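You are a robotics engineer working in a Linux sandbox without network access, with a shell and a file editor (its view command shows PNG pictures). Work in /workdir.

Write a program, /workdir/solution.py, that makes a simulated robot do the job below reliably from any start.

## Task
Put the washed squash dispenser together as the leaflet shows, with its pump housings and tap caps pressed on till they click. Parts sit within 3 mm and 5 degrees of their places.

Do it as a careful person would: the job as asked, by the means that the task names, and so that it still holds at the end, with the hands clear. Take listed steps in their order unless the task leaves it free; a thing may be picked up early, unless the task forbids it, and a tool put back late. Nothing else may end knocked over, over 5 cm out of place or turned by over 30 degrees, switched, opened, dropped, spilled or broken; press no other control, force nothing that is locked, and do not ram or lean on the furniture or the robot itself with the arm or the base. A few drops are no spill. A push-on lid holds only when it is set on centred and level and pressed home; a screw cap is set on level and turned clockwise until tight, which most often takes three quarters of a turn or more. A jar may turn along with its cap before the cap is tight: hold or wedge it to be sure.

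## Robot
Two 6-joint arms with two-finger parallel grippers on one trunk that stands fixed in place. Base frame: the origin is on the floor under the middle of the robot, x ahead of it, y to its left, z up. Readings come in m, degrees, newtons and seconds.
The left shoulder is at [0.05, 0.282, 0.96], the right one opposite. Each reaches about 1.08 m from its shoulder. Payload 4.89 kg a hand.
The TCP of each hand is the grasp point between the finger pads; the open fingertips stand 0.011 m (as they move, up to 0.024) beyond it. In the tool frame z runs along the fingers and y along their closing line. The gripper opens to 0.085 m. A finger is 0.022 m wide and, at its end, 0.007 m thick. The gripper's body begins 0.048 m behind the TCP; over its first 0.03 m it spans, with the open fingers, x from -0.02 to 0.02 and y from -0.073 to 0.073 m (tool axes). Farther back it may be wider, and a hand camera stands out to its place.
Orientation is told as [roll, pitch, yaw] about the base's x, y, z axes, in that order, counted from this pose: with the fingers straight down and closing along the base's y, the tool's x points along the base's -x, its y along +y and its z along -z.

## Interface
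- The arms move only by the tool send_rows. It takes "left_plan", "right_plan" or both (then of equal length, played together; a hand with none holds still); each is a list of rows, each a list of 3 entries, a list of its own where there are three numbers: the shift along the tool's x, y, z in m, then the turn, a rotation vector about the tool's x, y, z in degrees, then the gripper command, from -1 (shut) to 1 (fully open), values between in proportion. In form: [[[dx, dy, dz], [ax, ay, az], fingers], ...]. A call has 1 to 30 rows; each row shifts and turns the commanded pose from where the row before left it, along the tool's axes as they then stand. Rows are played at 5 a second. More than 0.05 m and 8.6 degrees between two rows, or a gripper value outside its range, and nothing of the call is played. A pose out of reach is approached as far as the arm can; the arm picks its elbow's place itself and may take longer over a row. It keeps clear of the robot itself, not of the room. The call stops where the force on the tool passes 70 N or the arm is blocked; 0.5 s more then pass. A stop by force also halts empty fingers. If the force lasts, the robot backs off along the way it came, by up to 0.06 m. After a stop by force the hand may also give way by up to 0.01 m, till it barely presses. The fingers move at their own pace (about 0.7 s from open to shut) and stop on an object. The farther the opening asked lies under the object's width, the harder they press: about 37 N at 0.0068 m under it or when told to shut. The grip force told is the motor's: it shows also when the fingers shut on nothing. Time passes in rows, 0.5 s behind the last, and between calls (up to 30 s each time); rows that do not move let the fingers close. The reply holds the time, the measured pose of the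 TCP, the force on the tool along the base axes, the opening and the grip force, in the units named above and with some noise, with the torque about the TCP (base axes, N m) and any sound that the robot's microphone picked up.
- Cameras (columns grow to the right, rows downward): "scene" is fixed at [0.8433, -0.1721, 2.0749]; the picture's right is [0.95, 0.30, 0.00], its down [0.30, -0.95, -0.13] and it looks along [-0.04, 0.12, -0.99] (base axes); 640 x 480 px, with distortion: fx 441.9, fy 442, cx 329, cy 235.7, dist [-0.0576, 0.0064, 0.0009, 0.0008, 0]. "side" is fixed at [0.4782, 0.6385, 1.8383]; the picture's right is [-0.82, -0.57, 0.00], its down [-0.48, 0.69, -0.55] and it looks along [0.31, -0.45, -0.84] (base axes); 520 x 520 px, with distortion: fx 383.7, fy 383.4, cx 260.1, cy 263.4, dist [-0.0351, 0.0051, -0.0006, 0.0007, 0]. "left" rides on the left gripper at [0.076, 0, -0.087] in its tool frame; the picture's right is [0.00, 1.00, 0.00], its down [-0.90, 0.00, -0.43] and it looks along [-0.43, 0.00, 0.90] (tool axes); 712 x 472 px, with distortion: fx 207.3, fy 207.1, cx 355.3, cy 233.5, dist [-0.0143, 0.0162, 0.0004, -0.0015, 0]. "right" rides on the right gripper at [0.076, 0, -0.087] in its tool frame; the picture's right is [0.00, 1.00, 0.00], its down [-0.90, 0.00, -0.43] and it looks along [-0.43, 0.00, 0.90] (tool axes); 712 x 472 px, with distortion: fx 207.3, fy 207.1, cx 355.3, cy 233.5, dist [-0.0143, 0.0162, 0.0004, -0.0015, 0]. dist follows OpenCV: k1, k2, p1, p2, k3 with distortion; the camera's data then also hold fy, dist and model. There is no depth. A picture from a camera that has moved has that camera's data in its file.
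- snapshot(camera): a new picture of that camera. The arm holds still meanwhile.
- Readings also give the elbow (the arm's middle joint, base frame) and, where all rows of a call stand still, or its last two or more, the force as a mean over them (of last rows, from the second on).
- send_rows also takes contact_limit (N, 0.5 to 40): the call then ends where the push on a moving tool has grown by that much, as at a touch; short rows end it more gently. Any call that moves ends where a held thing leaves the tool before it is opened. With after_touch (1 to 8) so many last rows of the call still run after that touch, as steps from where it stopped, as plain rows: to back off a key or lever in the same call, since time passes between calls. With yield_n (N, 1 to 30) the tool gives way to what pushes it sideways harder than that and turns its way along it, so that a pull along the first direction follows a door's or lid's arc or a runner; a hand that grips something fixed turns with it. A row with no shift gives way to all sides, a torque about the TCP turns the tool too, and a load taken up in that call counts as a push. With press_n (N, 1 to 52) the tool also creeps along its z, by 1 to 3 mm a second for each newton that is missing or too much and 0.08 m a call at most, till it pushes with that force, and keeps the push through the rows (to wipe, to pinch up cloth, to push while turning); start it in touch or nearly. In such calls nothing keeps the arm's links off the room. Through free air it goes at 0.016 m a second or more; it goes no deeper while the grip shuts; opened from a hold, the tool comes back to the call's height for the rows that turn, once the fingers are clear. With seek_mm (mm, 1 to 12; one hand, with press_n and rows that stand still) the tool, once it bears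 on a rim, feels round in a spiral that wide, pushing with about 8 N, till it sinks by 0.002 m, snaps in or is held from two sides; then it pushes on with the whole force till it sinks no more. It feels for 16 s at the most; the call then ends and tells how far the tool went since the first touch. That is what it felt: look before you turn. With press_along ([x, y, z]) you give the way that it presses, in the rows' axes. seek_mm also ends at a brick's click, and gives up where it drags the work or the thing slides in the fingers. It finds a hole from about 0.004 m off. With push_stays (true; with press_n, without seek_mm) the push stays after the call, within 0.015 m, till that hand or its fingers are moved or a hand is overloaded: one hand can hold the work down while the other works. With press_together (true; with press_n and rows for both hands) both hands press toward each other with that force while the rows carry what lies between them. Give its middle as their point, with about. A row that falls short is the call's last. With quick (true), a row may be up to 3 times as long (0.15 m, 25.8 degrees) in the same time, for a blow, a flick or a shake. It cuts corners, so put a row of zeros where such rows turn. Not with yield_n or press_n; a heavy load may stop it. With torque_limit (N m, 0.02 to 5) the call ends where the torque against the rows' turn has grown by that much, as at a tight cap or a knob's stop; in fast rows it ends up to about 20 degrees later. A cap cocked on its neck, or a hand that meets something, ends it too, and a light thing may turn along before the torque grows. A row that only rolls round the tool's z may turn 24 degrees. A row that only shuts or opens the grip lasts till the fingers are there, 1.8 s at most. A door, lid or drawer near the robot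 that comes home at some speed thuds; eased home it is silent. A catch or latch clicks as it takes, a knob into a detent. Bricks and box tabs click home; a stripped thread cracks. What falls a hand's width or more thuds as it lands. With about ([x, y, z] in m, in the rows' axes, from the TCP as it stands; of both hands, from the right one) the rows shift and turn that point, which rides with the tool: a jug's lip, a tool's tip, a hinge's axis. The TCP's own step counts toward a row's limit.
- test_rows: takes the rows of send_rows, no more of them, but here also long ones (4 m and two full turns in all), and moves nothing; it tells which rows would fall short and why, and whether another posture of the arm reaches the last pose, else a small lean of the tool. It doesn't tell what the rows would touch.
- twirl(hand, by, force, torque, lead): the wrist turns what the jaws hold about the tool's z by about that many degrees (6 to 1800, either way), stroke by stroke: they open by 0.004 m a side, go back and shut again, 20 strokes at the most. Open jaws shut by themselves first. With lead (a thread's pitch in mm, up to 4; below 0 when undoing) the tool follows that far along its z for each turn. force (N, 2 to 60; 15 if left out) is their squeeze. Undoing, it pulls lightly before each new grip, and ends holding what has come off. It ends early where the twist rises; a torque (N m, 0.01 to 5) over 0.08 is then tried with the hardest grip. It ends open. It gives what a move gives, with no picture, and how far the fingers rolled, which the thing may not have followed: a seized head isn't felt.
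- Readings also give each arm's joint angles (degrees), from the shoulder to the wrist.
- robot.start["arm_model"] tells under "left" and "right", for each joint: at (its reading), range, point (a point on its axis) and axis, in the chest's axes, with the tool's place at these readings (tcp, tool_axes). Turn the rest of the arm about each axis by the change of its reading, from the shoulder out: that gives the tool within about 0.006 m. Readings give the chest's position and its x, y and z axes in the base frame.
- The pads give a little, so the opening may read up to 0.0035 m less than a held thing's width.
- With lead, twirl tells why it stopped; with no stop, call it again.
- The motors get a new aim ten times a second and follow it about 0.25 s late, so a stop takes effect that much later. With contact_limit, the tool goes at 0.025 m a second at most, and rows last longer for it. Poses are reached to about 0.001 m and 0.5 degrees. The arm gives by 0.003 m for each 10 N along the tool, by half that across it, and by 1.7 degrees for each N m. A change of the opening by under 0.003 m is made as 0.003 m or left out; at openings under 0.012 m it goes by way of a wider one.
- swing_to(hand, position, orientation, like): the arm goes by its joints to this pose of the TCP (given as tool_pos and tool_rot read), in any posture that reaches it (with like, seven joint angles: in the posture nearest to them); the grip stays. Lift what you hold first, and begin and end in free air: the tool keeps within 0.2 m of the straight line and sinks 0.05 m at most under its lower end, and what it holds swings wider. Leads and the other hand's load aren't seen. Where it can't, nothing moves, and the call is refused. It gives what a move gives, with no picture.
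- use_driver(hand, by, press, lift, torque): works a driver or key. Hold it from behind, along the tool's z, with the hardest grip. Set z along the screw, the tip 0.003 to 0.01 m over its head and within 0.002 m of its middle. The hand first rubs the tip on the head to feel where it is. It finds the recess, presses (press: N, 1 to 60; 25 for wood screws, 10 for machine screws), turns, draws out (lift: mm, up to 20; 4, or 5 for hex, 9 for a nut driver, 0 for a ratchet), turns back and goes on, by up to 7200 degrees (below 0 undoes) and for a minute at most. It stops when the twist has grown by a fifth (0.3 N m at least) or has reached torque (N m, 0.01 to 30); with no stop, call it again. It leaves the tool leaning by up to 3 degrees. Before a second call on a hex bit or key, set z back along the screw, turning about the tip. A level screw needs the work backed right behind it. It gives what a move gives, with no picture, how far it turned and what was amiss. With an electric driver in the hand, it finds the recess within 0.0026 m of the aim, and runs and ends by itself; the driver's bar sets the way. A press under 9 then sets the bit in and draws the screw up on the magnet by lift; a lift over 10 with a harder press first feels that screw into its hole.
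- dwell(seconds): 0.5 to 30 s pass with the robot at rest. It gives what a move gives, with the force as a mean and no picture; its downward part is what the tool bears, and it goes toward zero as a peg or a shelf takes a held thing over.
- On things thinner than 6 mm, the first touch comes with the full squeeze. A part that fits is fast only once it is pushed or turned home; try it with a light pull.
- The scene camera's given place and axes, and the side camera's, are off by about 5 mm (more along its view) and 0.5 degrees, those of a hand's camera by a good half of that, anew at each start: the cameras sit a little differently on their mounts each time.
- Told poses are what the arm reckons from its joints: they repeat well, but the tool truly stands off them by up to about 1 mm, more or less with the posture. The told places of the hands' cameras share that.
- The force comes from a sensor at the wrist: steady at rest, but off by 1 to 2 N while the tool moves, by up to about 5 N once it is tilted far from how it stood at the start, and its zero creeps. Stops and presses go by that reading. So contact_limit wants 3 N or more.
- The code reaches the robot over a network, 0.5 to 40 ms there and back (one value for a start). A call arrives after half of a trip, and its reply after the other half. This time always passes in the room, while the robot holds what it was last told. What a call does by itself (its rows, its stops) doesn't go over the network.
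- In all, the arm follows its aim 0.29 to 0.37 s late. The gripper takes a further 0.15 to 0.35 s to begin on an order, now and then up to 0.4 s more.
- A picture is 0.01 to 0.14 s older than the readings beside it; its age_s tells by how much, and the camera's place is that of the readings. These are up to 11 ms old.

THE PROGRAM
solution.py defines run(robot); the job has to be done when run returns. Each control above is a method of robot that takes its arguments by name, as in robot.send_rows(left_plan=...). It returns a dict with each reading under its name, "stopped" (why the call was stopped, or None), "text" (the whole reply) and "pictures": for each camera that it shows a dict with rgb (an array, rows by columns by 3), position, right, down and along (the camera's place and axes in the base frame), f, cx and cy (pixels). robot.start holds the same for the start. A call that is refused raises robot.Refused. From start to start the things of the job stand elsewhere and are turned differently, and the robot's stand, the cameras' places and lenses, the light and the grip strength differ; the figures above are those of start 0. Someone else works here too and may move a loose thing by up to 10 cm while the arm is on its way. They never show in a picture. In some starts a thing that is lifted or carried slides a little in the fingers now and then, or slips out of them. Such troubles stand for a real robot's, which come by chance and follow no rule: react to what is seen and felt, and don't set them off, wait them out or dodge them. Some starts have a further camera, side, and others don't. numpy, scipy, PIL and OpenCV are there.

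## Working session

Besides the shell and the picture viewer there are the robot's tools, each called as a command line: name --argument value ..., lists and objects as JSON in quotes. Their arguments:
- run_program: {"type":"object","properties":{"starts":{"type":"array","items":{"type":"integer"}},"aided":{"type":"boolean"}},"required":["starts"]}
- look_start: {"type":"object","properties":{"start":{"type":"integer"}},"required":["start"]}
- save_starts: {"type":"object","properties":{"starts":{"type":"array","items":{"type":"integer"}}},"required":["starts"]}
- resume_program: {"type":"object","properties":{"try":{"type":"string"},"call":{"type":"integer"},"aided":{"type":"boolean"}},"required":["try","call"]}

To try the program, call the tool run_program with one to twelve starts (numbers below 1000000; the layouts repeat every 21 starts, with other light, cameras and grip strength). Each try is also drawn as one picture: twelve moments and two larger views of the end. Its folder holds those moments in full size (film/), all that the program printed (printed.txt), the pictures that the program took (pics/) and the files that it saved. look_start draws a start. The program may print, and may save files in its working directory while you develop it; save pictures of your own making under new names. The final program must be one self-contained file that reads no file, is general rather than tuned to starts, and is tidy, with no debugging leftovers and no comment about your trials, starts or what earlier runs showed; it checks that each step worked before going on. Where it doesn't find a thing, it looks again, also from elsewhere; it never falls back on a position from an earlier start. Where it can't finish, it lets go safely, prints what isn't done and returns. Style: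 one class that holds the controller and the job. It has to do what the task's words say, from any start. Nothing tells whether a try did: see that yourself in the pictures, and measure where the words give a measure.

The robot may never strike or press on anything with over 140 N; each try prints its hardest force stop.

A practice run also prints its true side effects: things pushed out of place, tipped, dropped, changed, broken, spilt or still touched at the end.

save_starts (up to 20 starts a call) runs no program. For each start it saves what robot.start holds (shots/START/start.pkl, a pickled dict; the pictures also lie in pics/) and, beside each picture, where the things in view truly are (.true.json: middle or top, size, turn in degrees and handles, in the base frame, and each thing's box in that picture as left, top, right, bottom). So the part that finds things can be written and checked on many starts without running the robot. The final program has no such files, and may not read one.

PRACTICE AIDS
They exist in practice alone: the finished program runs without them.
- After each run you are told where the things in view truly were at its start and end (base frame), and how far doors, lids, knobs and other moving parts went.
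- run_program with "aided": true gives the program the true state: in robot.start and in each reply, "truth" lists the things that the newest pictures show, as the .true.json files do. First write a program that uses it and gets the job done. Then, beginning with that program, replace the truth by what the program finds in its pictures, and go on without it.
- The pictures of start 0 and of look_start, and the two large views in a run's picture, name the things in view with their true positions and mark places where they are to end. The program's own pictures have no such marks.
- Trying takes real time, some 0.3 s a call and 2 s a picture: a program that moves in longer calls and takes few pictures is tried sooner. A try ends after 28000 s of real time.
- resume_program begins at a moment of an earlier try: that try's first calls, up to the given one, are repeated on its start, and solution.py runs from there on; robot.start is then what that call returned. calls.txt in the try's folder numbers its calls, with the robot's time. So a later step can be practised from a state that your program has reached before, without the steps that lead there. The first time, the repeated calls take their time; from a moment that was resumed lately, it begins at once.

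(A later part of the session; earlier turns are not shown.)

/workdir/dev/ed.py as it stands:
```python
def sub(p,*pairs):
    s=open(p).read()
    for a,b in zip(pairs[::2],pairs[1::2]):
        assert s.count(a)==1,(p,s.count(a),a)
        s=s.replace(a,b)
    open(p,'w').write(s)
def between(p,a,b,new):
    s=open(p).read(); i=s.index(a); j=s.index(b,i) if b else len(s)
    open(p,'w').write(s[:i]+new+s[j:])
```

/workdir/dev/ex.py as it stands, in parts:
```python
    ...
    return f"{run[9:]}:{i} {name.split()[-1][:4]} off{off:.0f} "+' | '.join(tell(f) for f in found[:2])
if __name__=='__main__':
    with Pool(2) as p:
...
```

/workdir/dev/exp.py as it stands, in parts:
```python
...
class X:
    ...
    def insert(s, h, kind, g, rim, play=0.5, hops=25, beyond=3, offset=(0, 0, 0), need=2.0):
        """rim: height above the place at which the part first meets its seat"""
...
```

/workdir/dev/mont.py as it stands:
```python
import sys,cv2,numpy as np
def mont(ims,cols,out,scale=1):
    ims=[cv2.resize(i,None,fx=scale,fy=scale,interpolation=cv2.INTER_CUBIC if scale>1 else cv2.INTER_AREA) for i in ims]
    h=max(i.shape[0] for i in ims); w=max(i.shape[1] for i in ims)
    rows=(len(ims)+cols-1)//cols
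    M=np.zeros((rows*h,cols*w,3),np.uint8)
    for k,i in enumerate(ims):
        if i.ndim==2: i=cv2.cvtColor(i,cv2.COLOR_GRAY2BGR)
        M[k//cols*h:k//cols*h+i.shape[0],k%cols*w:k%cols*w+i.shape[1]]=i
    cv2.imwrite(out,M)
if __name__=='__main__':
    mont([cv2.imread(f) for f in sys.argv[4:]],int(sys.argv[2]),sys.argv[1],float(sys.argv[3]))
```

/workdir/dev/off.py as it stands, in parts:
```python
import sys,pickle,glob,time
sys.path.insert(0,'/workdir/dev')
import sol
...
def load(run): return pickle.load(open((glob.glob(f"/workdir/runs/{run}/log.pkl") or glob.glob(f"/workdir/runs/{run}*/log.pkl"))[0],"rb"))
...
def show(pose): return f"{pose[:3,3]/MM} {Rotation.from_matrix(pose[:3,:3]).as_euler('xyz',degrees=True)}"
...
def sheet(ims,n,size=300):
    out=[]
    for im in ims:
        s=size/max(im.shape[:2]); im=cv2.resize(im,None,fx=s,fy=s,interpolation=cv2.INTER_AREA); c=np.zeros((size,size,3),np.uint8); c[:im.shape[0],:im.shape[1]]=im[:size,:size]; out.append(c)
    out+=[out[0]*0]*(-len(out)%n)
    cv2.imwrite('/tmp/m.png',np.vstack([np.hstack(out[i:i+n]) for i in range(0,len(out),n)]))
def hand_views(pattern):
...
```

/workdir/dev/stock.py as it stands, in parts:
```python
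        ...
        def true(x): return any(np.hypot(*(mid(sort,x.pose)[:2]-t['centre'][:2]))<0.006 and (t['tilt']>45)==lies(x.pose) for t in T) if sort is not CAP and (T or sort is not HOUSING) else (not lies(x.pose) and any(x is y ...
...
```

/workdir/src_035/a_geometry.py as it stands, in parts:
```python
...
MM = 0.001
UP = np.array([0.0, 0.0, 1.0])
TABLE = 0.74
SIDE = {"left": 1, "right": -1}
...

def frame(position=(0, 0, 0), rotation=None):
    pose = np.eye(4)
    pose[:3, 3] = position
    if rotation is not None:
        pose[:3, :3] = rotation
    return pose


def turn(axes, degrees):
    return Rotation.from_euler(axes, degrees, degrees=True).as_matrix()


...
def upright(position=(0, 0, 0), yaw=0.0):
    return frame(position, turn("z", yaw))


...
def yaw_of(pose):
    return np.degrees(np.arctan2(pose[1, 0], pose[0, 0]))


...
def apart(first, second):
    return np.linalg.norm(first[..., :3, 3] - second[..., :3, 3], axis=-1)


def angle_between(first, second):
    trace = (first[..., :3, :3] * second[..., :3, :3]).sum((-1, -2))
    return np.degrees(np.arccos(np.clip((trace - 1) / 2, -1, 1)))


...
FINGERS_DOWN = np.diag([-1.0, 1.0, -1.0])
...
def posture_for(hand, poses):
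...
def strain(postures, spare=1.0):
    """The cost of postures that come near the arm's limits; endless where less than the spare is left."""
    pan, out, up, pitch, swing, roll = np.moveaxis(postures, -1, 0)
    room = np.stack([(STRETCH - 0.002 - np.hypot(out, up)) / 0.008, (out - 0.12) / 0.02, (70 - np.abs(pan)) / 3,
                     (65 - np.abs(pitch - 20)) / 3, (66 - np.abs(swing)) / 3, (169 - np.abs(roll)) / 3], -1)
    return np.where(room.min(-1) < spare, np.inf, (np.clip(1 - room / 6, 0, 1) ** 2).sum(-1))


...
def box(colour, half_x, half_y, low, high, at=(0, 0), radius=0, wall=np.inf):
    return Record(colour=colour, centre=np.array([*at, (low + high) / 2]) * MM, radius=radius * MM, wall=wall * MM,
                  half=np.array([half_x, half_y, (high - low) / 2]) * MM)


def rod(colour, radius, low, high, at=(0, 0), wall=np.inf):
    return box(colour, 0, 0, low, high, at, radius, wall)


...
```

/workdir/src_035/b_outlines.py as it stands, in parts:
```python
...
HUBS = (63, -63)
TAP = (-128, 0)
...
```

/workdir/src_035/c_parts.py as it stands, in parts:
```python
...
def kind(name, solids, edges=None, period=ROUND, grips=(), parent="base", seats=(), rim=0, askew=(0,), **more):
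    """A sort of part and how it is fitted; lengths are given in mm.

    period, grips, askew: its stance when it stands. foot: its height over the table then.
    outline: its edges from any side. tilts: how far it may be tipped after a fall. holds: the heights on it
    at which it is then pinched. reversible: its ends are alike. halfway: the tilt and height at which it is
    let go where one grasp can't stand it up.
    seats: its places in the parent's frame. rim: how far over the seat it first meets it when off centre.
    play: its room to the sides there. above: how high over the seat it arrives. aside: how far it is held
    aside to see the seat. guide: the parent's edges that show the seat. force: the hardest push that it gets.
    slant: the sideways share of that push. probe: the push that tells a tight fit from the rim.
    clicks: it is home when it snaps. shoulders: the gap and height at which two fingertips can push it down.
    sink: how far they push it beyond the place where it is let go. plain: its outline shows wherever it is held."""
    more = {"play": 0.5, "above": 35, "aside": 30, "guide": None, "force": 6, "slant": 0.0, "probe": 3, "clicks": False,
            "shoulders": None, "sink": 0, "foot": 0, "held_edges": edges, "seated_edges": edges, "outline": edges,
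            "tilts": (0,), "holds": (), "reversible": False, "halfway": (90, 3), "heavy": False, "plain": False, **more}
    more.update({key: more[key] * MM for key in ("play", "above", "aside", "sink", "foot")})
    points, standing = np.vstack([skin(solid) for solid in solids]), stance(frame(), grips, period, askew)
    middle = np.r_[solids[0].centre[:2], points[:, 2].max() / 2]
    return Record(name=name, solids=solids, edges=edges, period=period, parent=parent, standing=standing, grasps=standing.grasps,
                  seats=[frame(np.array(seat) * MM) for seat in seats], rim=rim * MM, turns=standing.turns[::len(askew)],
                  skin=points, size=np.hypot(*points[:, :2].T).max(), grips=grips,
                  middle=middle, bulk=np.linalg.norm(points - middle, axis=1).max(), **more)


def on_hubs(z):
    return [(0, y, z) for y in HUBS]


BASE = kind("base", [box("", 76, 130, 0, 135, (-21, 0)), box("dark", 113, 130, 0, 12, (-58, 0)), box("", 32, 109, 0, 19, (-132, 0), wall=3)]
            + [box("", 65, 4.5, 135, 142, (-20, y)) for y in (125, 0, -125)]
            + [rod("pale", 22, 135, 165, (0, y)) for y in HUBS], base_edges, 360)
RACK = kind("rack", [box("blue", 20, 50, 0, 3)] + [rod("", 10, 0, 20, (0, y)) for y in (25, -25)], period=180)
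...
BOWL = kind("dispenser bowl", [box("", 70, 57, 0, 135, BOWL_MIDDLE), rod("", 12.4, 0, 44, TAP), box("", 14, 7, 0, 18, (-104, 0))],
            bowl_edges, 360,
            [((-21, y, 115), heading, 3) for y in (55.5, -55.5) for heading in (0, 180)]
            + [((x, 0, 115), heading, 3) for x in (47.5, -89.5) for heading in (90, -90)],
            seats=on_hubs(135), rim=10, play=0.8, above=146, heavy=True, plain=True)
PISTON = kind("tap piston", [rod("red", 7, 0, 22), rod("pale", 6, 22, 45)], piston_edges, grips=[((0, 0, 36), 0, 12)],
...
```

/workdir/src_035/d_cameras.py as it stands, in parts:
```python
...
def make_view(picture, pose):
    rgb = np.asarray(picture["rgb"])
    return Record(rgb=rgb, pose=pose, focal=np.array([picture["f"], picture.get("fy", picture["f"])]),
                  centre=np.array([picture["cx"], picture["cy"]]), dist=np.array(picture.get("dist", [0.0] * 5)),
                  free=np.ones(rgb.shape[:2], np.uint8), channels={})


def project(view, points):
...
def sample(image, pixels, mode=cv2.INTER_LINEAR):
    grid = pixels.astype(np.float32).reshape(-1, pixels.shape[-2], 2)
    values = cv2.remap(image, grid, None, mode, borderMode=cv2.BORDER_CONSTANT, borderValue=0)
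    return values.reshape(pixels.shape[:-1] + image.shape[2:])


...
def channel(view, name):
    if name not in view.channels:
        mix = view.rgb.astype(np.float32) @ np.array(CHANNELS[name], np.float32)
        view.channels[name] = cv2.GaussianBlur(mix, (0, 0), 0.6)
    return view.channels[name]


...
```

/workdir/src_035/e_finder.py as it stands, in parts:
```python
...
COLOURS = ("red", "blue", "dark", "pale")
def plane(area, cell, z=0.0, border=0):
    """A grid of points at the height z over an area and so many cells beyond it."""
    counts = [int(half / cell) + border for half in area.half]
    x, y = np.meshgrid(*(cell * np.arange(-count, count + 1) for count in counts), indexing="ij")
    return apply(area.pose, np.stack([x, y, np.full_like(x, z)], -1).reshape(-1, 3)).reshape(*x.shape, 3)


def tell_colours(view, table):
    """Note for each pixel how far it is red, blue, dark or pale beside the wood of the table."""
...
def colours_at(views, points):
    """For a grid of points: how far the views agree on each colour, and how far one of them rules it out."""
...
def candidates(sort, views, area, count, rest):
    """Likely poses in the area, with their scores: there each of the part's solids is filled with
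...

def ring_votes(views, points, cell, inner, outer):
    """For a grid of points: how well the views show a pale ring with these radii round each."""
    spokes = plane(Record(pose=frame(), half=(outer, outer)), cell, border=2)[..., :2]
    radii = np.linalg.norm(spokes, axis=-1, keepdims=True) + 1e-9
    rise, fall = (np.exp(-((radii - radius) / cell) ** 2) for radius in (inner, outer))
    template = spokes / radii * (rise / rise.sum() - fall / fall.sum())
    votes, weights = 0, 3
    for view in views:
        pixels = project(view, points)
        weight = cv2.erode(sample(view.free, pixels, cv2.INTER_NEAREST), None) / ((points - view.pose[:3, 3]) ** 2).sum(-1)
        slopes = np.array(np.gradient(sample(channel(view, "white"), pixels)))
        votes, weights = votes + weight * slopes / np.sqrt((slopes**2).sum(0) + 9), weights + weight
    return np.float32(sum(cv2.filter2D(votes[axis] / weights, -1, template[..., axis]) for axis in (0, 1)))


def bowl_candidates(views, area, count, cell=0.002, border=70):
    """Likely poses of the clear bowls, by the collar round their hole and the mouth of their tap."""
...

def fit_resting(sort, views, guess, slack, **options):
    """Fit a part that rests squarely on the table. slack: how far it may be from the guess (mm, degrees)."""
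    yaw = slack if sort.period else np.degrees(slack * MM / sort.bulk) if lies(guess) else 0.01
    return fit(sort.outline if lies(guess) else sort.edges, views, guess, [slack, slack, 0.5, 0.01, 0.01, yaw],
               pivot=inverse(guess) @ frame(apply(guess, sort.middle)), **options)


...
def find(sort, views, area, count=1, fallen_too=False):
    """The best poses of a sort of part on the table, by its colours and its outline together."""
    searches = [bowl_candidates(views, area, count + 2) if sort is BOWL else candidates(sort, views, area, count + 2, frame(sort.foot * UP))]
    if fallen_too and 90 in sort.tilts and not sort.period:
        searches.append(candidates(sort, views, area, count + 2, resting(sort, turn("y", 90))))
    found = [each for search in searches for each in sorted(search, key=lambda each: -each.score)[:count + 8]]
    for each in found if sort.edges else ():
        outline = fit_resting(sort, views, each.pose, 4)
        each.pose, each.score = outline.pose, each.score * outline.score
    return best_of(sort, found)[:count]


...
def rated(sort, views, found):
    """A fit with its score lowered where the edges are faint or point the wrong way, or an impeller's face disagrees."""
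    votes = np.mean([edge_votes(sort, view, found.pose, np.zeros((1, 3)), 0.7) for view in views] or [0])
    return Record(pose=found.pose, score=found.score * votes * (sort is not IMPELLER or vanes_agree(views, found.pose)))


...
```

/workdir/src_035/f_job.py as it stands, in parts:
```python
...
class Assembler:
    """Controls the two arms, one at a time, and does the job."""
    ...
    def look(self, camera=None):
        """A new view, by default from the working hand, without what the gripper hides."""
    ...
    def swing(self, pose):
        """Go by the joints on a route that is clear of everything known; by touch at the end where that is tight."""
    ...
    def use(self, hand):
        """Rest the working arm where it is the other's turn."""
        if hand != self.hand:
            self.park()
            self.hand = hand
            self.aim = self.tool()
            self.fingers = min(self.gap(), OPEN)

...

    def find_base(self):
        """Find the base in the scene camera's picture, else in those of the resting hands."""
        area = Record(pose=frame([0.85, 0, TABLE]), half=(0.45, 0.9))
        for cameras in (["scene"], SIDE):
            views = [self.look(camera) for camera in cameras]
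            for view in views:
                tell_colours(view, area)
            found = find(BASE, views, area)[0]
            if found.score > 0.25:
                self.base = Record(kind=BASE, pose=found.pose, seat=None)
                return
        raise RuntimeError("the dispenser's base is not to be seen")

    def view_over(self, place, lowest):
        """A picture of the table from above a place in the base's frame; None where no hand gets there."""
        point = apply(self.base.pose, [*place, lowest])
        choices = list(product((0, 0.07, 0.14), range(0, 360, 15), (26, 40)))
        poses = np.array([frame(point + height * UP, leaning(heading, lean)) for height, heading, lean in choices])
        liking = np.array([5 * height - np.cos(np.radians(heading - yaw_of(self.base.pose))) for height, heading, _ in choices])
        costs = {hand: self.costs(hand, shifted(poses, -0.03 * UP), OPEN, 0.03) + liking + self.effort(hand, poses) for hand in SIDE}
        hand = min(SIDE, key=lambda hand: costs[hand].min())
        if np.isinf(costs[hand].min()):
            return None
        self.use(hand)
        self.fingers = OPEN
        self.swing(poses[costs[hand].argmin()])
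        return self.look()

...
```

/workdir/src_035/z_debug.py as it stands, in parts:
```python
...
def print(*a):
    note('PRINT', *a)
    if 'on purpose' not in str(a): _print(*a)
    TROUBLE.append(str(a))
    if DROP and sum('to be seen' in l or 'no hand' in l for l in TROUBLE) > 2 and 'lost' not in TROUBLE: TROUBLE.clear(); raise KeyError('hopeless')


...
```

View /workdir/runs/035_start79/pics/004_scene.png

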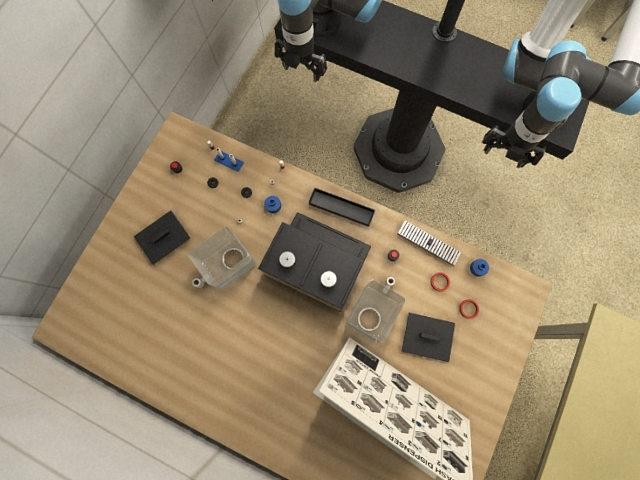

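```bash
cd /workdir && cat > /tmp/b1.py <<'EOF'
import sys,json; sys.path.insert(0,'/workdir/dev')
from off import *
from PIL import Image
def pic(path):
    d=json.load(open(path.replace('.png','.json'))); d['rgb']=np.array(Image.open(path).convert('RGB')); return d
def fixed(p): return make_view(p, frame(p["position"], np.transpose([p[key] for key in ("right", "down", "along")])))
if __name__=='__main__':
    p=pic('/workdir/runs/035_start79/pics/004_scene.png'); print({k:v for k,v in p.items() if k!='rgb'})
    v=fixed(p); area = Record(pose=frame([0.85, 0, TABLE]), half=(0.45, 0.9)); tell_colours(v,area)
    c=sorted(candidates(BASE,[v],area,3,frame()),key=lambda e:-e.score)
    for e in c[:11]:
        o=fit_resting(BASE,[v],e.pose,4); print(round(float(e.score),2),show(e.pose),round(o.score,2),show(o.pose))
    im=np.hstack([v.rgb[150:350,200:420,::-1]]+[np.repeat((v.colours[150:350,200:420,i,None]*255).astype(np.uint8),3,2) for i in (2,3)])
    cv2.imwrite('/tmp/m.png',cv2.resize(im,None,fx=2,fy=2))
EOF
python3 /tmp/b1.py
```

```text
{'position': [1.0475, 0.0848, 2.0246], 'right': [-0.4347, 0.9006, 0.0], 'down': [0.8741, 0.422, -0.2405], 'along': [-0.2166, -0.1046, -0.9706], 'f': 412.9, 'cx': 329.0, 'cy': 235.7, 'fy': 413.0, 'dist': [-0.0576, 0.0064, 0.0009, 0.0008, 0], 'model': 'radial', 'age_s': 0.044}
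0.46 [710. -44. 740.] [   0.    0. -176.] 0.25 [707.8 -44.3 740. ] [   0.     0.  -175.2]
0.46 [706. -40. 740.] [   0.     0.  -178.6] 0.31 [706.7 -39.5 740. ] [   0.     0.  -175.9]
0.32 [906. 144. 740.] [ 0.   0.  69.4] 0.24 [909.5 141.8 740. ] [ 0.  -0.  64.1]
0.31 [ 938. -164.  740.] [ 0.   0.  29.3] 0.57 [ 934.2 -169.1  740. ] [ 0.  -0.  25.6]
0.31 [946. 240. 740.] [   0.     0.  -135.9] 0.15 [940.9 245.  740. ] [   0.    0. -138.]
0.27 [ 846. -124.  740.] [ 0.   0.  93.4] 0.47 [ 844.9 -123.   740. ] [-0.   0.  99.5]
0.27 [894. 116. 740.] [ 0.   0.  42.7] 0.29 [899.7 106.  740. ] [ 0.  -0.  40.5]
0.27 [426. 124. 740.] [  0.   0. 112.] 0.2 [426.3 121.2 740. ] [  0.   -0.  107.3]
0.26 [ 846. -120.  740.] [  0.    0.  -82.6] 0.33 [ 844.7 -121.4  740. ] [  0.   -0.  -81.9]
0.26 [738. -84. 740.] [ 0.   0.  42.7] 0.2 [742.7 -85.5 740. ] [-0.  0. 36.]
0.26 [ 882. -196.  740.] [   0.     0.  -130.6] 0.18 [ 882.9 -186.2  740. ] [   0.    -0.  -133.1]
```

View /tmp/m.png

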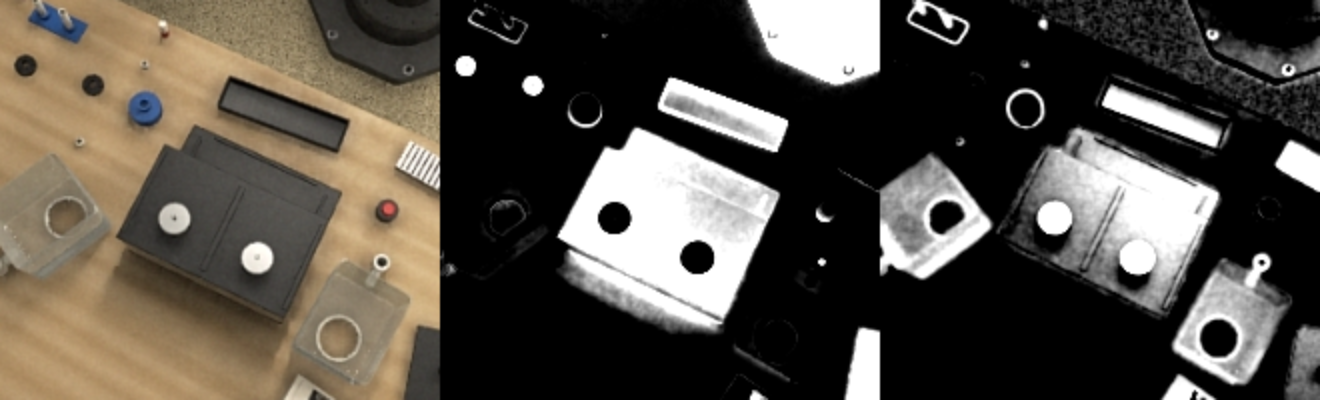

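save_starts --starts '[1008,1009,1010,1011,1012,1013,1014,1015,1016,1017,1018,1019,1020,1021,1022,1023,1024,1025,1026,1027]'

```text
shots/1008: start.pkl, pics/000_scene.true.json, pics/000_right.true.json, pics/000_left.true.json, pics/000_side.true.json
shots/1009: start.pkl, pics/000_scene.true.json, pics/000_right.true.json, pics/000_left.true.json, pics/000_side.true.json
shots/1010: start.pkl, pics/000_scene.true.json, pics/000_right.true.json, pics/000_left.true.json, pics/000_side.true.json
shots/1011: start.pkl, pics/000_scene.true.json, pics/000_right.true.json, pics/000_left.true.json, pics/000_side.true.json
shots/1012: start.pkl, pics/000_scene.true.json, pics/000_right.true.json, pics/000_left.true.json, pics/000_side.true.json
shots/1013: start.pkl, pics/000_scene.true.json, pics/000_right.true.json, pics/000_left.true.json, pics/000_side.true.json
shots/1014: start.pkl, pics/000_scene.true.json, pics/000_right.true.json, pics/000_left.true.json, pics/000_side.true.json
shots/1015: start.pkl, pics/000_scene.true.json, pics/000_right.true.json, pics/000_left.true.json, pics/000_side.true.json
shots/1016: start.pkl, pics/000_scene.true.json, pics/000_right.true.json, pics/000_left.true.json, pics/000_side.true.json
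shots/1017: start.pkl, pics/000_scene.true.json, pics/000_right.true.json, pics/000_left.true.json, pics/000_side.true.json
shots/1018: start.pkl, pics/000_scene.true.json, pics/000_right.true.json, pics/000_left.true.json, pics/000_side.true.json
shots/1019: start.pkl, pics/000_scene.true.json, pics/000_right.true.json, pics/000_left.true.json, pics/000_side.true.json
shots/1020: start.pkl, pics/000_scene.true.json, pics/000_right.true.json, pics/000_left.true.json, pics/000_side.true.json
shots/1021: start.pkl, pics/000_scene.true.json, pics/000_right.true.json, pics/000_left.true.json, pics/000_side.true.json
shots/1022: start.pkl, pics/000_scene.true.json, pics/000_right.true.json, pics/000_left.true.json, pics/000_side.true.json
shots/1023: start.pkl, pics/000_scene.true.json, pics/000_right.true.json, pics/000_left.true.json, pics/000_side.true.json
shots/1024: start.pkl, pics/000_scene.true.json, pics/000_right.true.json, pics/000_left.true.json, pics/000_side.true.json
shots/1025: start.pkl, pics/000_scene.true.json, pics/000_right.true.json, pics/000_left.true.json, pics/000_side.true.json
shots/1026: start.pkl, pics/000_scene.true.json, pics/000_right.true.json, pics/000_left.true.json, pics/000_side.true.json
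shots/1027: start.pkl, pics/000_scene.true.json, pics/000_right.true.json, pics/000_left.true.json, pics/000_side.true.json
```

save_starts --starts '[1029,1030,1031,1032,1033,1034,1035,1036,1037,1038,1039,1040,1041,1042,1043,1044,1045,1046,1047,1048]'

```text
shots/1029: start.pkl, pics/000_scene.true.json, pics/000_right.true.json, pics/000_left.true.json, pics/000_side.true.json
shots/1030: start.pkl, pics/000_scene.true.json, pics/000_right.true.json, pics/000_left.true.json, pics/000_side.true.json
shots/1031: start.pkl, pics/000_scene.true.json, pics/000_right.true.json, pics/000_left.true.json, pics/000_side.true.json
shots/1032: start.pkl, pics/000_scene.true.json, pics/000_right.true.json, pics/000_left.true.json, pics/000_side.true.json
shots/1033: start.pkl, pics/000_scene.true.json, pics/000_right.true.json, pics/000_left.true.json, pics/000_side.true.json
shots/1034: start.pkl, pics/000_scene.true.json, pics/000_right.true.json, pics/000_left.true.json, pics/000_side.true.json
shots/1035: start.pkl, pics/000_scene.true.json, pics/000_right.true.json, pics/000_left.true.json, pics/000_side.true.json
shots/1036: start.pkl, pics/000_scene.true.json, pics/000_right.true.json, pics/000_left.true.json, pics/000_side.true.json
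shots/1037: start.pkl, pics/000_scene.true.json, pics/000_right.true.json, pics/000_left.true.json, pics/000_side.true.json
shots/1038: start.pkl, pics/000_scene.true.json, pics/000_right.true.json, pics/000_left.true.json, pics/000_side.true.json
shots/1039: start.pkl, pics/000_scene.true.json, pics/000_right.true.json, pics/000_left.true.json, pics/000_side.true.json
shots/1040: start.pkl, pics/000_scene.true.json, pics/000_right.true.json, pics/000_left.true.json, pics/000_side.true.json
shots/1041: start.pkl, pics/000_scene.true.json, pics/000_right.true.json, pics/000_left.true.json, pics/000_side.true.json
shots/1042: start.pkl, pics/000_scene.true.json, pics/000_right.true.json, pics/000_left.true.json, pics/000_side.true.json
shots/1043: start.pkl, pics/000_scene.true.json, pics/000_right.true.json, pics/000_left.true.json, pics/000_side.true.json
shots/1044: start.pkl, pics/000_scene.true.json, pics/000_right.true.json, pics/000_left.true.json, pics/000_side.true.json
shots/1045: start.pkl, pics/000_scene.true.json, pics/000_right.true.json, pics/000_left.true.json, pics/000_side.true.json
shots/1046: start.pkl, pics/000_scene.true.json, pics/000_right.true.json, pics/000_left.true.json, pics/000_side.true.json
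shots/1047: start.pkl, pics/000_scene.true.json, pics/000_right.true.json, pics/000_left.true.json, pics/000_side.true.json
shots/1048: start.pkl, pics/000_scene.true.json, pics/000_right.true.json, pics/000_left.true.json, pics/000_side.true.json
```

```bash
cd /workdir && ls shots | wc -l && ls shots/1008/pics && python3 -c "
import json,glob,os
for s in (1008,1009,1022): 
    t=json.load(open(f'shots/{s}/pics/000_scene.true.json')); print(type(t), str(t)[:300])
print(sum(os.path.exists(d+'/pics/000_side.png') for d in glob.glob('shots/*')), len(glob.glob('runs/*/pics/004_scene.png')))
"; cat src/z_debug.py | sed -n 1,120p
```

```text
60
000_left.json
000_left.png
000_left.true.json
000_right.json
000_right.png
000_right.true.json
000_scene.json
000_scene.png
000_scene.true.json
000_side.json
000_side.png
000_side.true.json
<class 'dict'> {'time_s': 0.0, 'things': [{'name': 'drip pan', 'centre': [0.697, 0.001, 0.751], 'size': [0.21, 0.056, 0.022], 'yaw': -89.0, 'tilt': 0, 'foot_top_z': [0.74, 0.762], 'box': [332, 243, 404, 299]}, {'name': 'drip grid', 'centre': [0.697, 0.286, 0.755], 'size': [0.201, 0.047, 0.031], 'yaw': -88.0, 'tilt
<class 'dict'> {'time_s': 0.0, 'things': [{'name': 'drip pan', 'centre': [0.673, -0.039, 0.751], 'size': [0.21, 0.056, 0.022], 'yaw': -90.0, 'tilt': 0, 'foot_top_z': [0.74, 0.762], 'box': [377, 186, 397, 253]}, {'name': 'drip grid', 'centre': [0.641, 0.301, 0.755], 'size': [0.201, 0.047, 0.031], 'yaw': -88.0, 'til
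<class 'dict'> {'time_s': 0.0, 'things': [{'name': 'drip pan', 'centre': [0.569, -0.352, 0.751], 'size': [0.21, 0.056, 0.022], 'yaw': -143.0, 'tilt': 0, 'foot_top_z': [0.74, 0.762], 'box': [292, 207, 322, 267]}, {'name': 'drip grid', 'centre': [0.765, -0.13, 0.755], 'size': [0.201, 0.047, 0.031], 'yaw': -132.0, 't
60 79


# ================================================================ development only
import pickle, time, traceback
np.set_printoptions(precision=1, suppress=True, linewidth=200)
LOG, LINES, BRIEF, DROP, TROUBLE, FROM = [], [], [], {}, [], 0.5
_find, _fit, _print = find, fit, print


def note(*a):
    LINES.append(' '.join(str(x) for x in a))


def print(*a):
    note('PRINT', *a)
    if 'on purpose' not in str(a): _print(*a)
    TROUBLE.append(str(a))
    if DROP and sum('to be seen' in l or 'no hand' in l for l in TROUBLE) > 2 and 'lost' not in TROUBLE: TROUBLE.clear(); raise KeyError('hopeless')


def show(pose):
    return f"{pose[:3,3]/MM} {Rotation.from_matrix(pose[:3,:3]).as_euler('xyz',degrees=True)}".replace('  ', ' ').replace('  ', ' ')


def find(sort, views, area, count=1, *a, **k):
    found = _find(sort, views, area, count, *a, **k)
    note('   find', sort.name, ' '.join(f"{f.score:.2f}@{f.pose[0,3]/MM:.0f},{f.pose[1,3]/MM:.0f},{yaw_of(f.pose):.0f}" + (f",tilt{tilt_of(f.pose):.0f}" if tilt_of(f.pose) > 5 else '') for f in found))
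    return found


def fit(edges, views, guess, *a, **k):
    found = _fit(edges, views, guess, *a, **k)
    caller = traceback.extract_stack()[-2].name
    if caller == 'fit_resting': caller = traceback.extract_stack()[-3].name
    if caller == '<genexpr>':
        caller = traceback.extract_stack()[-3].name
        if caller in ('sits', 'measure_load'): LINES[-1] += f' |{found.score:.2f}' + (' ' + show(inverse(traceback.sys._getframe(2).f_locals['part'].pose) @ found.pose) if caller == 'sits' else '')
    elif caller not in ('find', 'squared', 'fit_stray', '<listcomp>', 'take_stock', 'measure_base'):
        note(f'   fit {caller} {found.score:.2f}/{found.count} d', show(inverse(guess) @ found.pose))
    return found


class Spy:
    def __init__(self, robot):
        self.robot, self.start, self.Refused, self.calls = robot, robot.start, robot.Refused, 0

    def snapshot(self, **k):
        self.calls += 1
        self.shot = self.robot.snapshot(**k)
        return self.shot

    def send_rows(self, **k):
        self.calls += 1
        reply = self.robot.send_rows(**k)
        extra = [l for l in reply['text'].split('\n') if not l.startswith(('left_', 'right_', 'left j', 'right j', 'stops so', 'clock', 'chest', 'done'))
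                 and 'as much as was asked' not in l]
        if extra: note(f'   TEXT #{self.calls}', [e[:170] for e in extra])
        return reply


class Debug(Assembler):
    def look(self, camera=None):
        view = Assembler.look(self, camera)
        if camera: return view
        o = self.robot.shot
        self.truth = o.get('truth')
        pic = dict(o['pictures'][self.hand]); pic['rgb'] = cv2.imencode('.png', np.asarray(pic['rgb']))[1]
        tag = '/'.join(f.name for f in traceback.extract_stack()[-6:-1] if f.name != '<listcomp>')
        LOG.append(dict(tag=tag, hand=self.hand, pic=pic, tool=self.tool(), mounts=self.mounts, mount=self.mounts[self.hand], gap=self.gap(), truth=self.truth, call=self.robot.calls,
                        base=self.base and self.base.pose, clock=self.reply['clock'], parts=[(p.kind.name, p.pose, bool(p.seat)) for p in self.parts],
                        load=self.load and (self.load.part.kind.name, self.load.held)))
        if 'survey' not in tag: note(f'   look {len(LOG)-1}', self.tell(self.load.part.kind, self.tool() @ self.load.held) if self.load else '')
        odd = [f"{t['name']} {np.array(t['centre'])/MM} tilt {t['tilt']} yaw {t['yaw']}" for t in self.truth or [] if t['tilt'] > 8]
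        if odd and odd != getattr(self, 'odd', 0): note('   TILTED', len(LOG) - 1, odd)
        self.odd = odd or getattr(self, 'odd', 0)
        return view

    def tell(self, sort, pose):
        near = [t for t in self.truth or [] if t['name'] == sort.name]
        if not near: return ''
        mid = apply(pose, [-0.045 * (sort is BOWL), 0, 0])
        t = min(near, key=lambda t: np.hypot(*(t['centre'][:2] - mid[:2])))
        d = np.r_[t['centre'][:2], t['foot_top_z'][0]] - mid
        yaw = (t['yaw'] + 90 - yaw_of(pose) + 90) % 180 - 90 if sort.period else 0
        return f"truth-est {np.round(d / MM)} tilt {t['tilt']} yaw {yaw:.0f}"

    def plan(self, sort):
        t = time.time()
        way = Assembler.plan(self, sort)
        a, b = way.start @ way.grasp.tool, way.end @ way.grasp.tool
        text = (f"{sort.name} {way.hand} cost {way.cost:.1f} lean {180-tilt_of(a):.0f} w{way.grasp.width/MM:.0f} from {a[:3,3]/MM} roll {posture_for(way.hand,a)[5]:.0f} "
                f"to {b[:3,3]/MM} roll {posture_for(way.hand,b)[5]:.0f} {'' if way.seat else 'SETDOWN'} {time.time()-t:.1f}s")
        note(f"== #{self.robot.calls} t={self.reply['clock']:.0f}", text)
        return way

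    def off(self, goal):
        return '' if goal is None else ((self.load_pose() if self.load else self.tool()) - goal)[:3, 3] / MM

    def grip(self, gap):
        Assembler.grip(self, gap)
        if not gap: note(f"   grip {self.gap()/MM:.1f} {self.reply[self.hand+'_grip_force']}N")

    def lower(self, depth, *a, **k):
        f0 = self.force()
        r = Assembler.lower(self, depth, *a, **k)
        goal = traceback.sys._getframe(1).f_locals.get('goal')
        note(f'   lower #{self.robot.calls}', 'free' if r else 'touch', self.off(goal), 'F', self.force() - f0)
        return r

    def low_route(self, start, end):
        t = time.time()
        self.planned = Assembler.low_route(self, start, end)
        note(f'   route {len(self.planned)} rows {time.time()-t:.1f}s')
        return self.planned

    def play(self, poses, **options):
        if poses is getattr(self, 'planned', None) and not getattr(self, 'just', False) and RNG.random() < DROP.get(self.load.part.kind.name.split()[-1], DROP.get('all', 0)):
            n, sort, self.just = RNG.integers(int(FROM * len(poses)), len(poses) + 1), self.load.part.kind, True
            Assembler.play(self, poses[:n])
            if n == len(poses): self.swing(self.vantage(self.aim, 0.045 * RNG.random(), sort.aside * RNG.uniform(-1, 1)))
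```

```bash
cd /workdir && cat > /tmp/e1.py <<'EOF'
import sys; sys.path.insert(0,'/workdir/dev')
from ed import *
between('src/e_finder.py','def ring_votes(','def fit_resting(','''def ring_votes(views, points, cell, radii):
    """For a grid of points: how well the views show round each a pale disc with this radius, or ring with these two."""
    spokes = plane(Record(pose=frame(), half=(radii[0], radii[0])), cell, border=2)[..., :2]
    lengths = np.linalg.norm(spokes, axis=-1, keepdims=True) + 1e-9
    bands = [np.exp(-((lengths - radius) / cell) ** 2) for radius in radii]
    template = spokes / lengths * sum(sign * band / band.sum() for sign, band in zip((-1, 1), bands))
    votes, weights = 0, 0.4 / min(view.pose[2, 3] - TABLE for view in views) ** 2
    for view in views:
        pixels = project(view, points)
        weight = cv2.erode(sample(view.free, pixels, cv2.INTER_NEAREST), None) / ((points - view.pose[:3, 3]) ** 2).sum(-1)
        slopes = np.array(np.gradient(sample(channel(view, "white"), pixels)))
        votes, weights = votes + weight * slopes / np.sqrt((slopes**2).sum(0) + 9), weights + weight
    return np.float32(sum(cv2.filter2D(votes[axis] / weights, -1, template[..., axis]) for axis in (0, 1))) / len(radii)


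def ring_candidates(sort, views, area, count, cell=0.002, border=70):
    """Likely poses in the area, with their scores, of a part that shows two pale rings."""
    (first, first_radii), (second, second_radii) = ([np.array(sizes) * MM for sizes in ring] for ring in sort.rings)
    firsts = ring_votes(views, plane(area, cell, first[2]), cell, first_radii)
    seconds = ring_votes(views, plane(area, cell, second[2], border), cell, second_radii)
    places, circle = plane(area, cell), turn("z", np.arange(360)[:, None]) @ (second - first) / cell
    for _ in range(count):
        at = np.unravel_index(firsts.argmax(), firsts.shape)
        votes = sample(seconds, (np.add(at, border) + circle[:, :2])[:, ::-1])
        pose = upright(places[at], yaw_of(area.pose) + votes.argmax()) @ frame([*-first[:2], 0])
        yield Record(score=2 * firsts[at] * votes.max(), pose=pose)
        firsts[np.linalg.norm(places - places[at], axis=-1) < 0.06] = -1


''')
sub('src/e_finder.py','''    searches = [bowl_candidates(views, area, count + 2) if sort is BOWL else candidates(sort, views, area, count + 2, frame(sort.foot * UP))]
''','''    searches = [ring_candidates(sort, views, area, count + 2) if sort.rings else candidates(sort, views, area, count + 2, frame(sort.foot * UP))]
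''')
sub('src/c_parts.py','''    sink: how far they push it beyond the place where it is let go. plain: its outline shows wherever it is held."""
''','''    sink: how far they push it beyond the place where it is let go. plain: its outline shows wherever it is held.
    rings: the middles and radii of two pale rings by which it is found, where its colours don't tell it."""
''','"heavy": False, "plain": False, **more}','"heavy": False, "plain": False, "rings": (), **more}',
'''box("dark", 113, 130, 0, 12, (-58, 0))''','''box("", 113, 130, 0, 12, (-58, 0))''',
'''[rod("pale", 22, 135, 165, (0, y)) for y in HUBS], base_edges, 360)''','''[rod("", 22, 135, 165, (0, y)) for y in HUBS], base_edges, 360, rings=[(hub, [21.8]) for hub in on_hubs(163)])''',
'''above=146, heavy=True, plain=True)''','''above=146, heavy=True, plain=True,
            rings=[((0, 0, 9.7), (35, 29.6)), ((*TAP, 44), (12.3, 7.5))])''')
EOF
python3 /tmp/e1.py && ./build.sh && cat > /tmp/b2.py <<'EOF'
import sys; sys.path.insert(0,'/tmp')
from b1 import *
area = Record(pose=frame([0.85, 0, TABLE]), half=(0.45, 0.9))
files=sorted(glob.glob('/workdir/shots/*/pics/000_scene.png'))+sorted(glob.glob('/workdir/runs/03[025]*/pics/004_scene.png'))
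R=[]
for f in files:
    row=[]
    for g in (f, f.rsplit('/',1)[0]+'/000_side.png'):
        try: v=fixed(pic(g))
        except Exception as e: row.append(None); continue
        c=list(ring_candidates(BASE,[v],area,3))
        for e in c:
            o=fit_resting(BASE,[v],e.pose,4); e.o=o.score; e.pose=o.pose; e.t=e.score*o.score
        c.sort(key=lambda e:-e.t); row.append(c)
    a,b=row
    R.append((f.split('/')[3],a[0].t,a[0].score,a[1].t/a[0].t,b and b[0].t,b and b[1].t/b[0].t,b and apart(a[0].pose,b[0].pose)/MM,yaw_of(a[0].pose)))
R.sort(key=lambda r:r[1])
for r in R[:6]+R[-2:]: print(r[0],np.round(np.array(r[1:],float),2).tolist())
print('ratio'); 
for r in sorted(R,key=lambda r:-r[3])[:6]: print(r[0],np.round(np.array(r[1:],float),2).tolist())
print('side'); 
for r in sorted(R,key=lambda r:-(r[6] or 0))[:12]: print(r[0],np.round(np.array(r[1:],float),2).tolist())
print(len(R), np.round(sorted(r[7] for r in R))[[0,1,2,3,4,5,6,7,8,-2,-1]])
EOF
time OMP_NUM_THREADS=1 python3 /tmp/b2.py
```

```text
030_start50 [0.95, 1.14, 0.91, 0.14, 0.9, 272.56, 0.33]
1010 [0.95, 0.98, 0.89, 0.22, 0.26, 10.98, 179.99]
035_start77 [0.96, 1.02, 0.96, 0.7, 0.95, 18.41, -45.49]
10 [0.98, 1.01, 0.9, 0.59, 0.95, 15.49, 179.53]
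1008 [0.98, 0.98, 0.98, 0.73, 0.96, 10.63, 0.54]
1045 [0.98, 0.98, 0.98, 1.01, 0.63, 14.13, 0.13]
1020 [1.14, 1.14, 0.7, 0.28, 0.22, 23.8, -0.16]
030_start43 [1.14, 1.14, 0.72, 0.33, 0.93, 21.79, -0.09]
ratio
1012 [1.06, 1.11, 1.0, 0.81, 0.6, 6.72, -0.2]
1017 [1.01, 1.03, 1.0, 0.23, 0.73, 94.15, 0.01]
1046 [1.03, 1.04, 0.99, 0.78, 0.64, 13.31, -0.16]
3 [1.06, 1.06, 0.99, 0.35, 0.93, 12.21, -0.07]
1026 [1.01, 1.01, 0.98, 0.56, 0.85, 4.24, 0.14]
1042 [1.03, 1.03, 0.98, 0.86, 0.66, 13.94, -0.13]
side
1021 [1.1, 1.1, 0.98, 0.04, 0.91, 594.16, 0.24]
1039 [1.03, 1.03, 0.98, 0.08, 0.81, 398.11, -0.06]
030_start50 [0.95, 1.14, 0.91, 0.14, 0.9, 272.56, 0.33]
1034 [1.13, 1.13, 0.62, 0.15, 0.89, 159.4, -0.21]
18 [1.08, 1.08, 0.96, 0.21, 0.88, 113.72, -0.03]
1017 [1.01, 1.03, 1.0, 0.23, 0.73, 94.15, 0.01]
035_start76 [1.03, 1.03, 0.98, 0.4, 0.61, 81.54, -0.2]
032_start65 [1.07, 1.07, 0.98, 0.08, 1.0, 54.86, 0.44]
032_start67 [1.07, 1.1, 0.88, 0.16, 0.83, 51.65, 179.63]
032_start74 [1.12, 1.15, 0.81, 0.08, 0.88, 35.68, 0.34]
032_start64 [1.04, 1.04, 0.98, 0.33, 0.93, 29.0, -0.33]
1018 [1.05, 1.07, 0.91, 0.73, 0.99, 26.29, 0.31]
91 [-180.  -45.  -45.  -45.  -45.  -44.   -1.   -0.   -0.  180.  180.]
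real	0m37.862s
user	0m35.835s
sys	0m2.628s
```

```bash
cd /workdir && cat > /tmp/b2.py <<'EOF'
import sys; sys.path.insert(0,'/tmp')
from b1 import *
area = Record(pose=frame([0.85, 0, TABLE]), half=(0.45, 0.9))
files=sorted(glob.glob('/workdir/shots/*/pics/000_scene.png'))+sorted(glob.glob('/workdir/runs/03[025]*/pics/004_scene.png'))
R=[]
def dark(v,pose):
    pts=plane(Record(pose=pose@frame([-0.145,0,0.012]),half=(0.02,0.12)),0.01)
    return colours_at([v],pts).present[...,2].mean()
for f in files:
    row=[]
    for g in (f, f.rsplit('/',1)[0]+'/000_side.png'):
        try: v=fixed(pic(g))
        except Exception as e: row.append(None); continue
        tell_colours(v,area)
        c=list(ring_candidates(BASE,[v],area,3))
        for e in c:
            o=fit_resting(BASE,[v],e.pose,4); e.o=o.score; e.pose=o.pose; e.r=rated(BASE,[v],o).score; e.d=dark(v,e.pose)
        row.append(c)
    R.append((f.split('/')[3],row))
pickle.dump(R,open('/tmp/bR.pkl','wb'))
EOF
OMP_NUM_THREADS=1 python3 /tmp/b2.py; cat > /tmp/b3.py <<'EOF'
import sys; sys.path.insert(0,'/tmp')
from b1 import *
R=pickle.load(open('/tmp/bR.pkl','rb'))
for name,fn in dict(rated=lambda e:e.score*e.r,dark=lambda e:e.score*e.o*e.d,both=lambda e:e.score*e.r*e.d).items():
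  for cam in (0,1):
    out=[]
    for n,row in R:
        true=max((e for e in row[0] if abs(yaw_of(e.pose))<60),key=lambda e:e.score).pose
        c=row[cam]; ok=[fn(e) for e in c if apart(e.pose,true)<0.04 and angle_between(e.pose,true)<8]; bad=[fn(e) for e in c if not(apart(e.pose,true)<0.04 and angle_between(e.pose,true)<8)]
        out.append((max(ok,default=0),max(bad,default=0)))
    o=np.array(out); print(name,cam,'true pct',np.round(np.percentile(o[:,0],[0,5,25,50])*100),'bad',np.round(np.percentile(o[:,1],[50,90,100])*100),'ratio',np.round(np.sort(o[:,1]/(o[:,0]+1e-3))[-6:]*100))
EOF
python3 /tmp/b3.py
```

```text
rated 0 true pct [ 72.  94. 100. 103.] bad [ 95. 101. 103.] ratio [ 99. 100. 107. 108. 110. 124.]
rated 1 true pct [ 0.  0. 39. 65.] bad [50. 76. 87.] ratio [ 7342.  7761. 10131. 10843. 11105. 32015.]
dark 0 true pct [ 35.  93. 101. 105.] bad [ 2.  7. 14.] ratio [ 9.  9.  9. 10. 10. 14.]
dark 1 true pct [ 0.  0. 40. 66.] bad [ 1.  7. 22.] ratio [ 3329.  4179.  4349.  5016.  7415. 21640.]
both 0 true pct [ 30.  88.  99. 103.] bad [0. 0. 1.] ratio [0. 0. 0. 1. 1. 2.]
both 1 true pct [ 0.  0. 39. 64.] bad [ 0.  5. 18.] ratio [ 1802.  2121.  2127.  2593.  4206. 17423.]
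```

```bash
cd /workdir && cat > /tmp/e2.py <<'EOF'
import sys; sys.path.insert(0,'/workdir/dev')
from ed import *
between('src/f_job.py','    def find_base(self):','    def view_over(','''    def find_base(self):
        """Find the base in the scene camera's picture, else in those of the raised hands."""
        for camera in ("scene", *SIDE):
            if camera in SIDE:
                self.use(camera)
                self.swing(frame([0.62, 0.15 * SIDE[camera], 1.22], FINGERS_DOWN))
            found = likeliest_base(self.look(camera))
            if found.score > 0.25:
                self.base = Record(kind=BASE, pose=found.pose, seat=None)
                return
        raise RuntimeError("the dispenser's base is not to be seen")

''')
sub('src/e_finder.py','def fit_resting(','''def likeliest_base(view):
    """The best pose of the base anywhere before the robot, by its hubs and the dark apron in front of them."""
    area = Record(pose=frame([0.85, 0, TABLE]), half=(0.45, 0.9))
    tell_colours(view, area)
    finds = list(ring_candidates(BASE, [view], area, 6))
    for found in finds:
        apron = plane(Record(pose=found.pose @ frame([-0.145, 0, 0.012]), half=(0.02, 0.12)), 0.01)
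        found.score *= colours_at([view], apron).present[..., COLOURS.index("dark")].mean()
    return max(finds, key=lambda found: found.score)


def fit_resting(''')
EOF
python3 /tmp/e2.py && ./build.sh && cat > /tmp/b4.py <<'EOF'
import sys; sys.path.insert(0,'/tmp')
from b1 import *
out=[]
for f in sorted(glob.glob('/workdir/shots/*/start.pkl')):
    start=pickle.load(open(f,'rb'))
    j=Assembler(Record(start=start,snapshot=lambda camera:start))
    a=likeliest_base(j.look('scene')); row=[a.score*100,yaw_of(a.pose)]
    for h in SIDE:
        b=likeliest_base(j.look(h)); row+=[b.score*100,apart(a.pose,b.pose)/MM,angle_between(a.pose,b.pose)]
    out.append(row)
o=np.array(out); print(np.round(np.sort(o[:,0])[:6]), np.round(np.sort(o[:,1])[[0,2,3,-1]]))
for c in (2,5):
    good=o[:,c+1]<30; print(good.sum(), np.round(np.percentile(o[good,c],[0,10,50])), np.round(o[good,c+1].max()), np.round(o[good,c+2].max()), 'bad',np.round(np.sort(o[~good,c])[-4:]))
print(likeliest_base(fixed(pic('/workdir/runs/035_start79/pics/004_scene.png'))))
for h in SIDE: p=posture_for(h,frame([0.62, 0.15 * SIDE[h], 1.22], FINGERS_DOWN)); print(p,strain(p))
EOF
OMP_NUM_THREADS=1 python3 /tmp/b4.py
```

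```text
[39. 88. 98. 98. 98. 99.] [-45. -45.  -1.   1.]Traceback (most recent call last):
  File "/tmp/b4.py", line 13, in <module>
    good=o[:,c+1]<30; print(good.sum(), np.round(np.percentile(o[good,c],[0,10,50])), np.round(o[good,c+1].max()), np.round(o[good,c+2].max()), 'bad',np.round(np.sort(o[~good,c])[-4:]))
                                                 ~~~~~~~~~~~~~^^^^^^^^^^^^^^^^^^^^^
    return _quantile_unchecked(
        a, q, axis, out, overwrite_input, method, keepdims, weights)
    return _ureduce(a,
                    func=_quantile_ureduce_func,
    ...<5 lines>...
                    overwrite_input=overwrite_input,
                    method=method)
    r = func(a, **kwargs)
    result = _quantile(arr,
                       quantiles=q,
    ...<2 lines>...
                       out=out,
                       weights=wgt)
    slices_having_nans = np.isnan(arr[-1, ...])
                                  ~~~^^^^^^^^^
IndexError: index -1 is out of bounds for axis 0 with size 0
```

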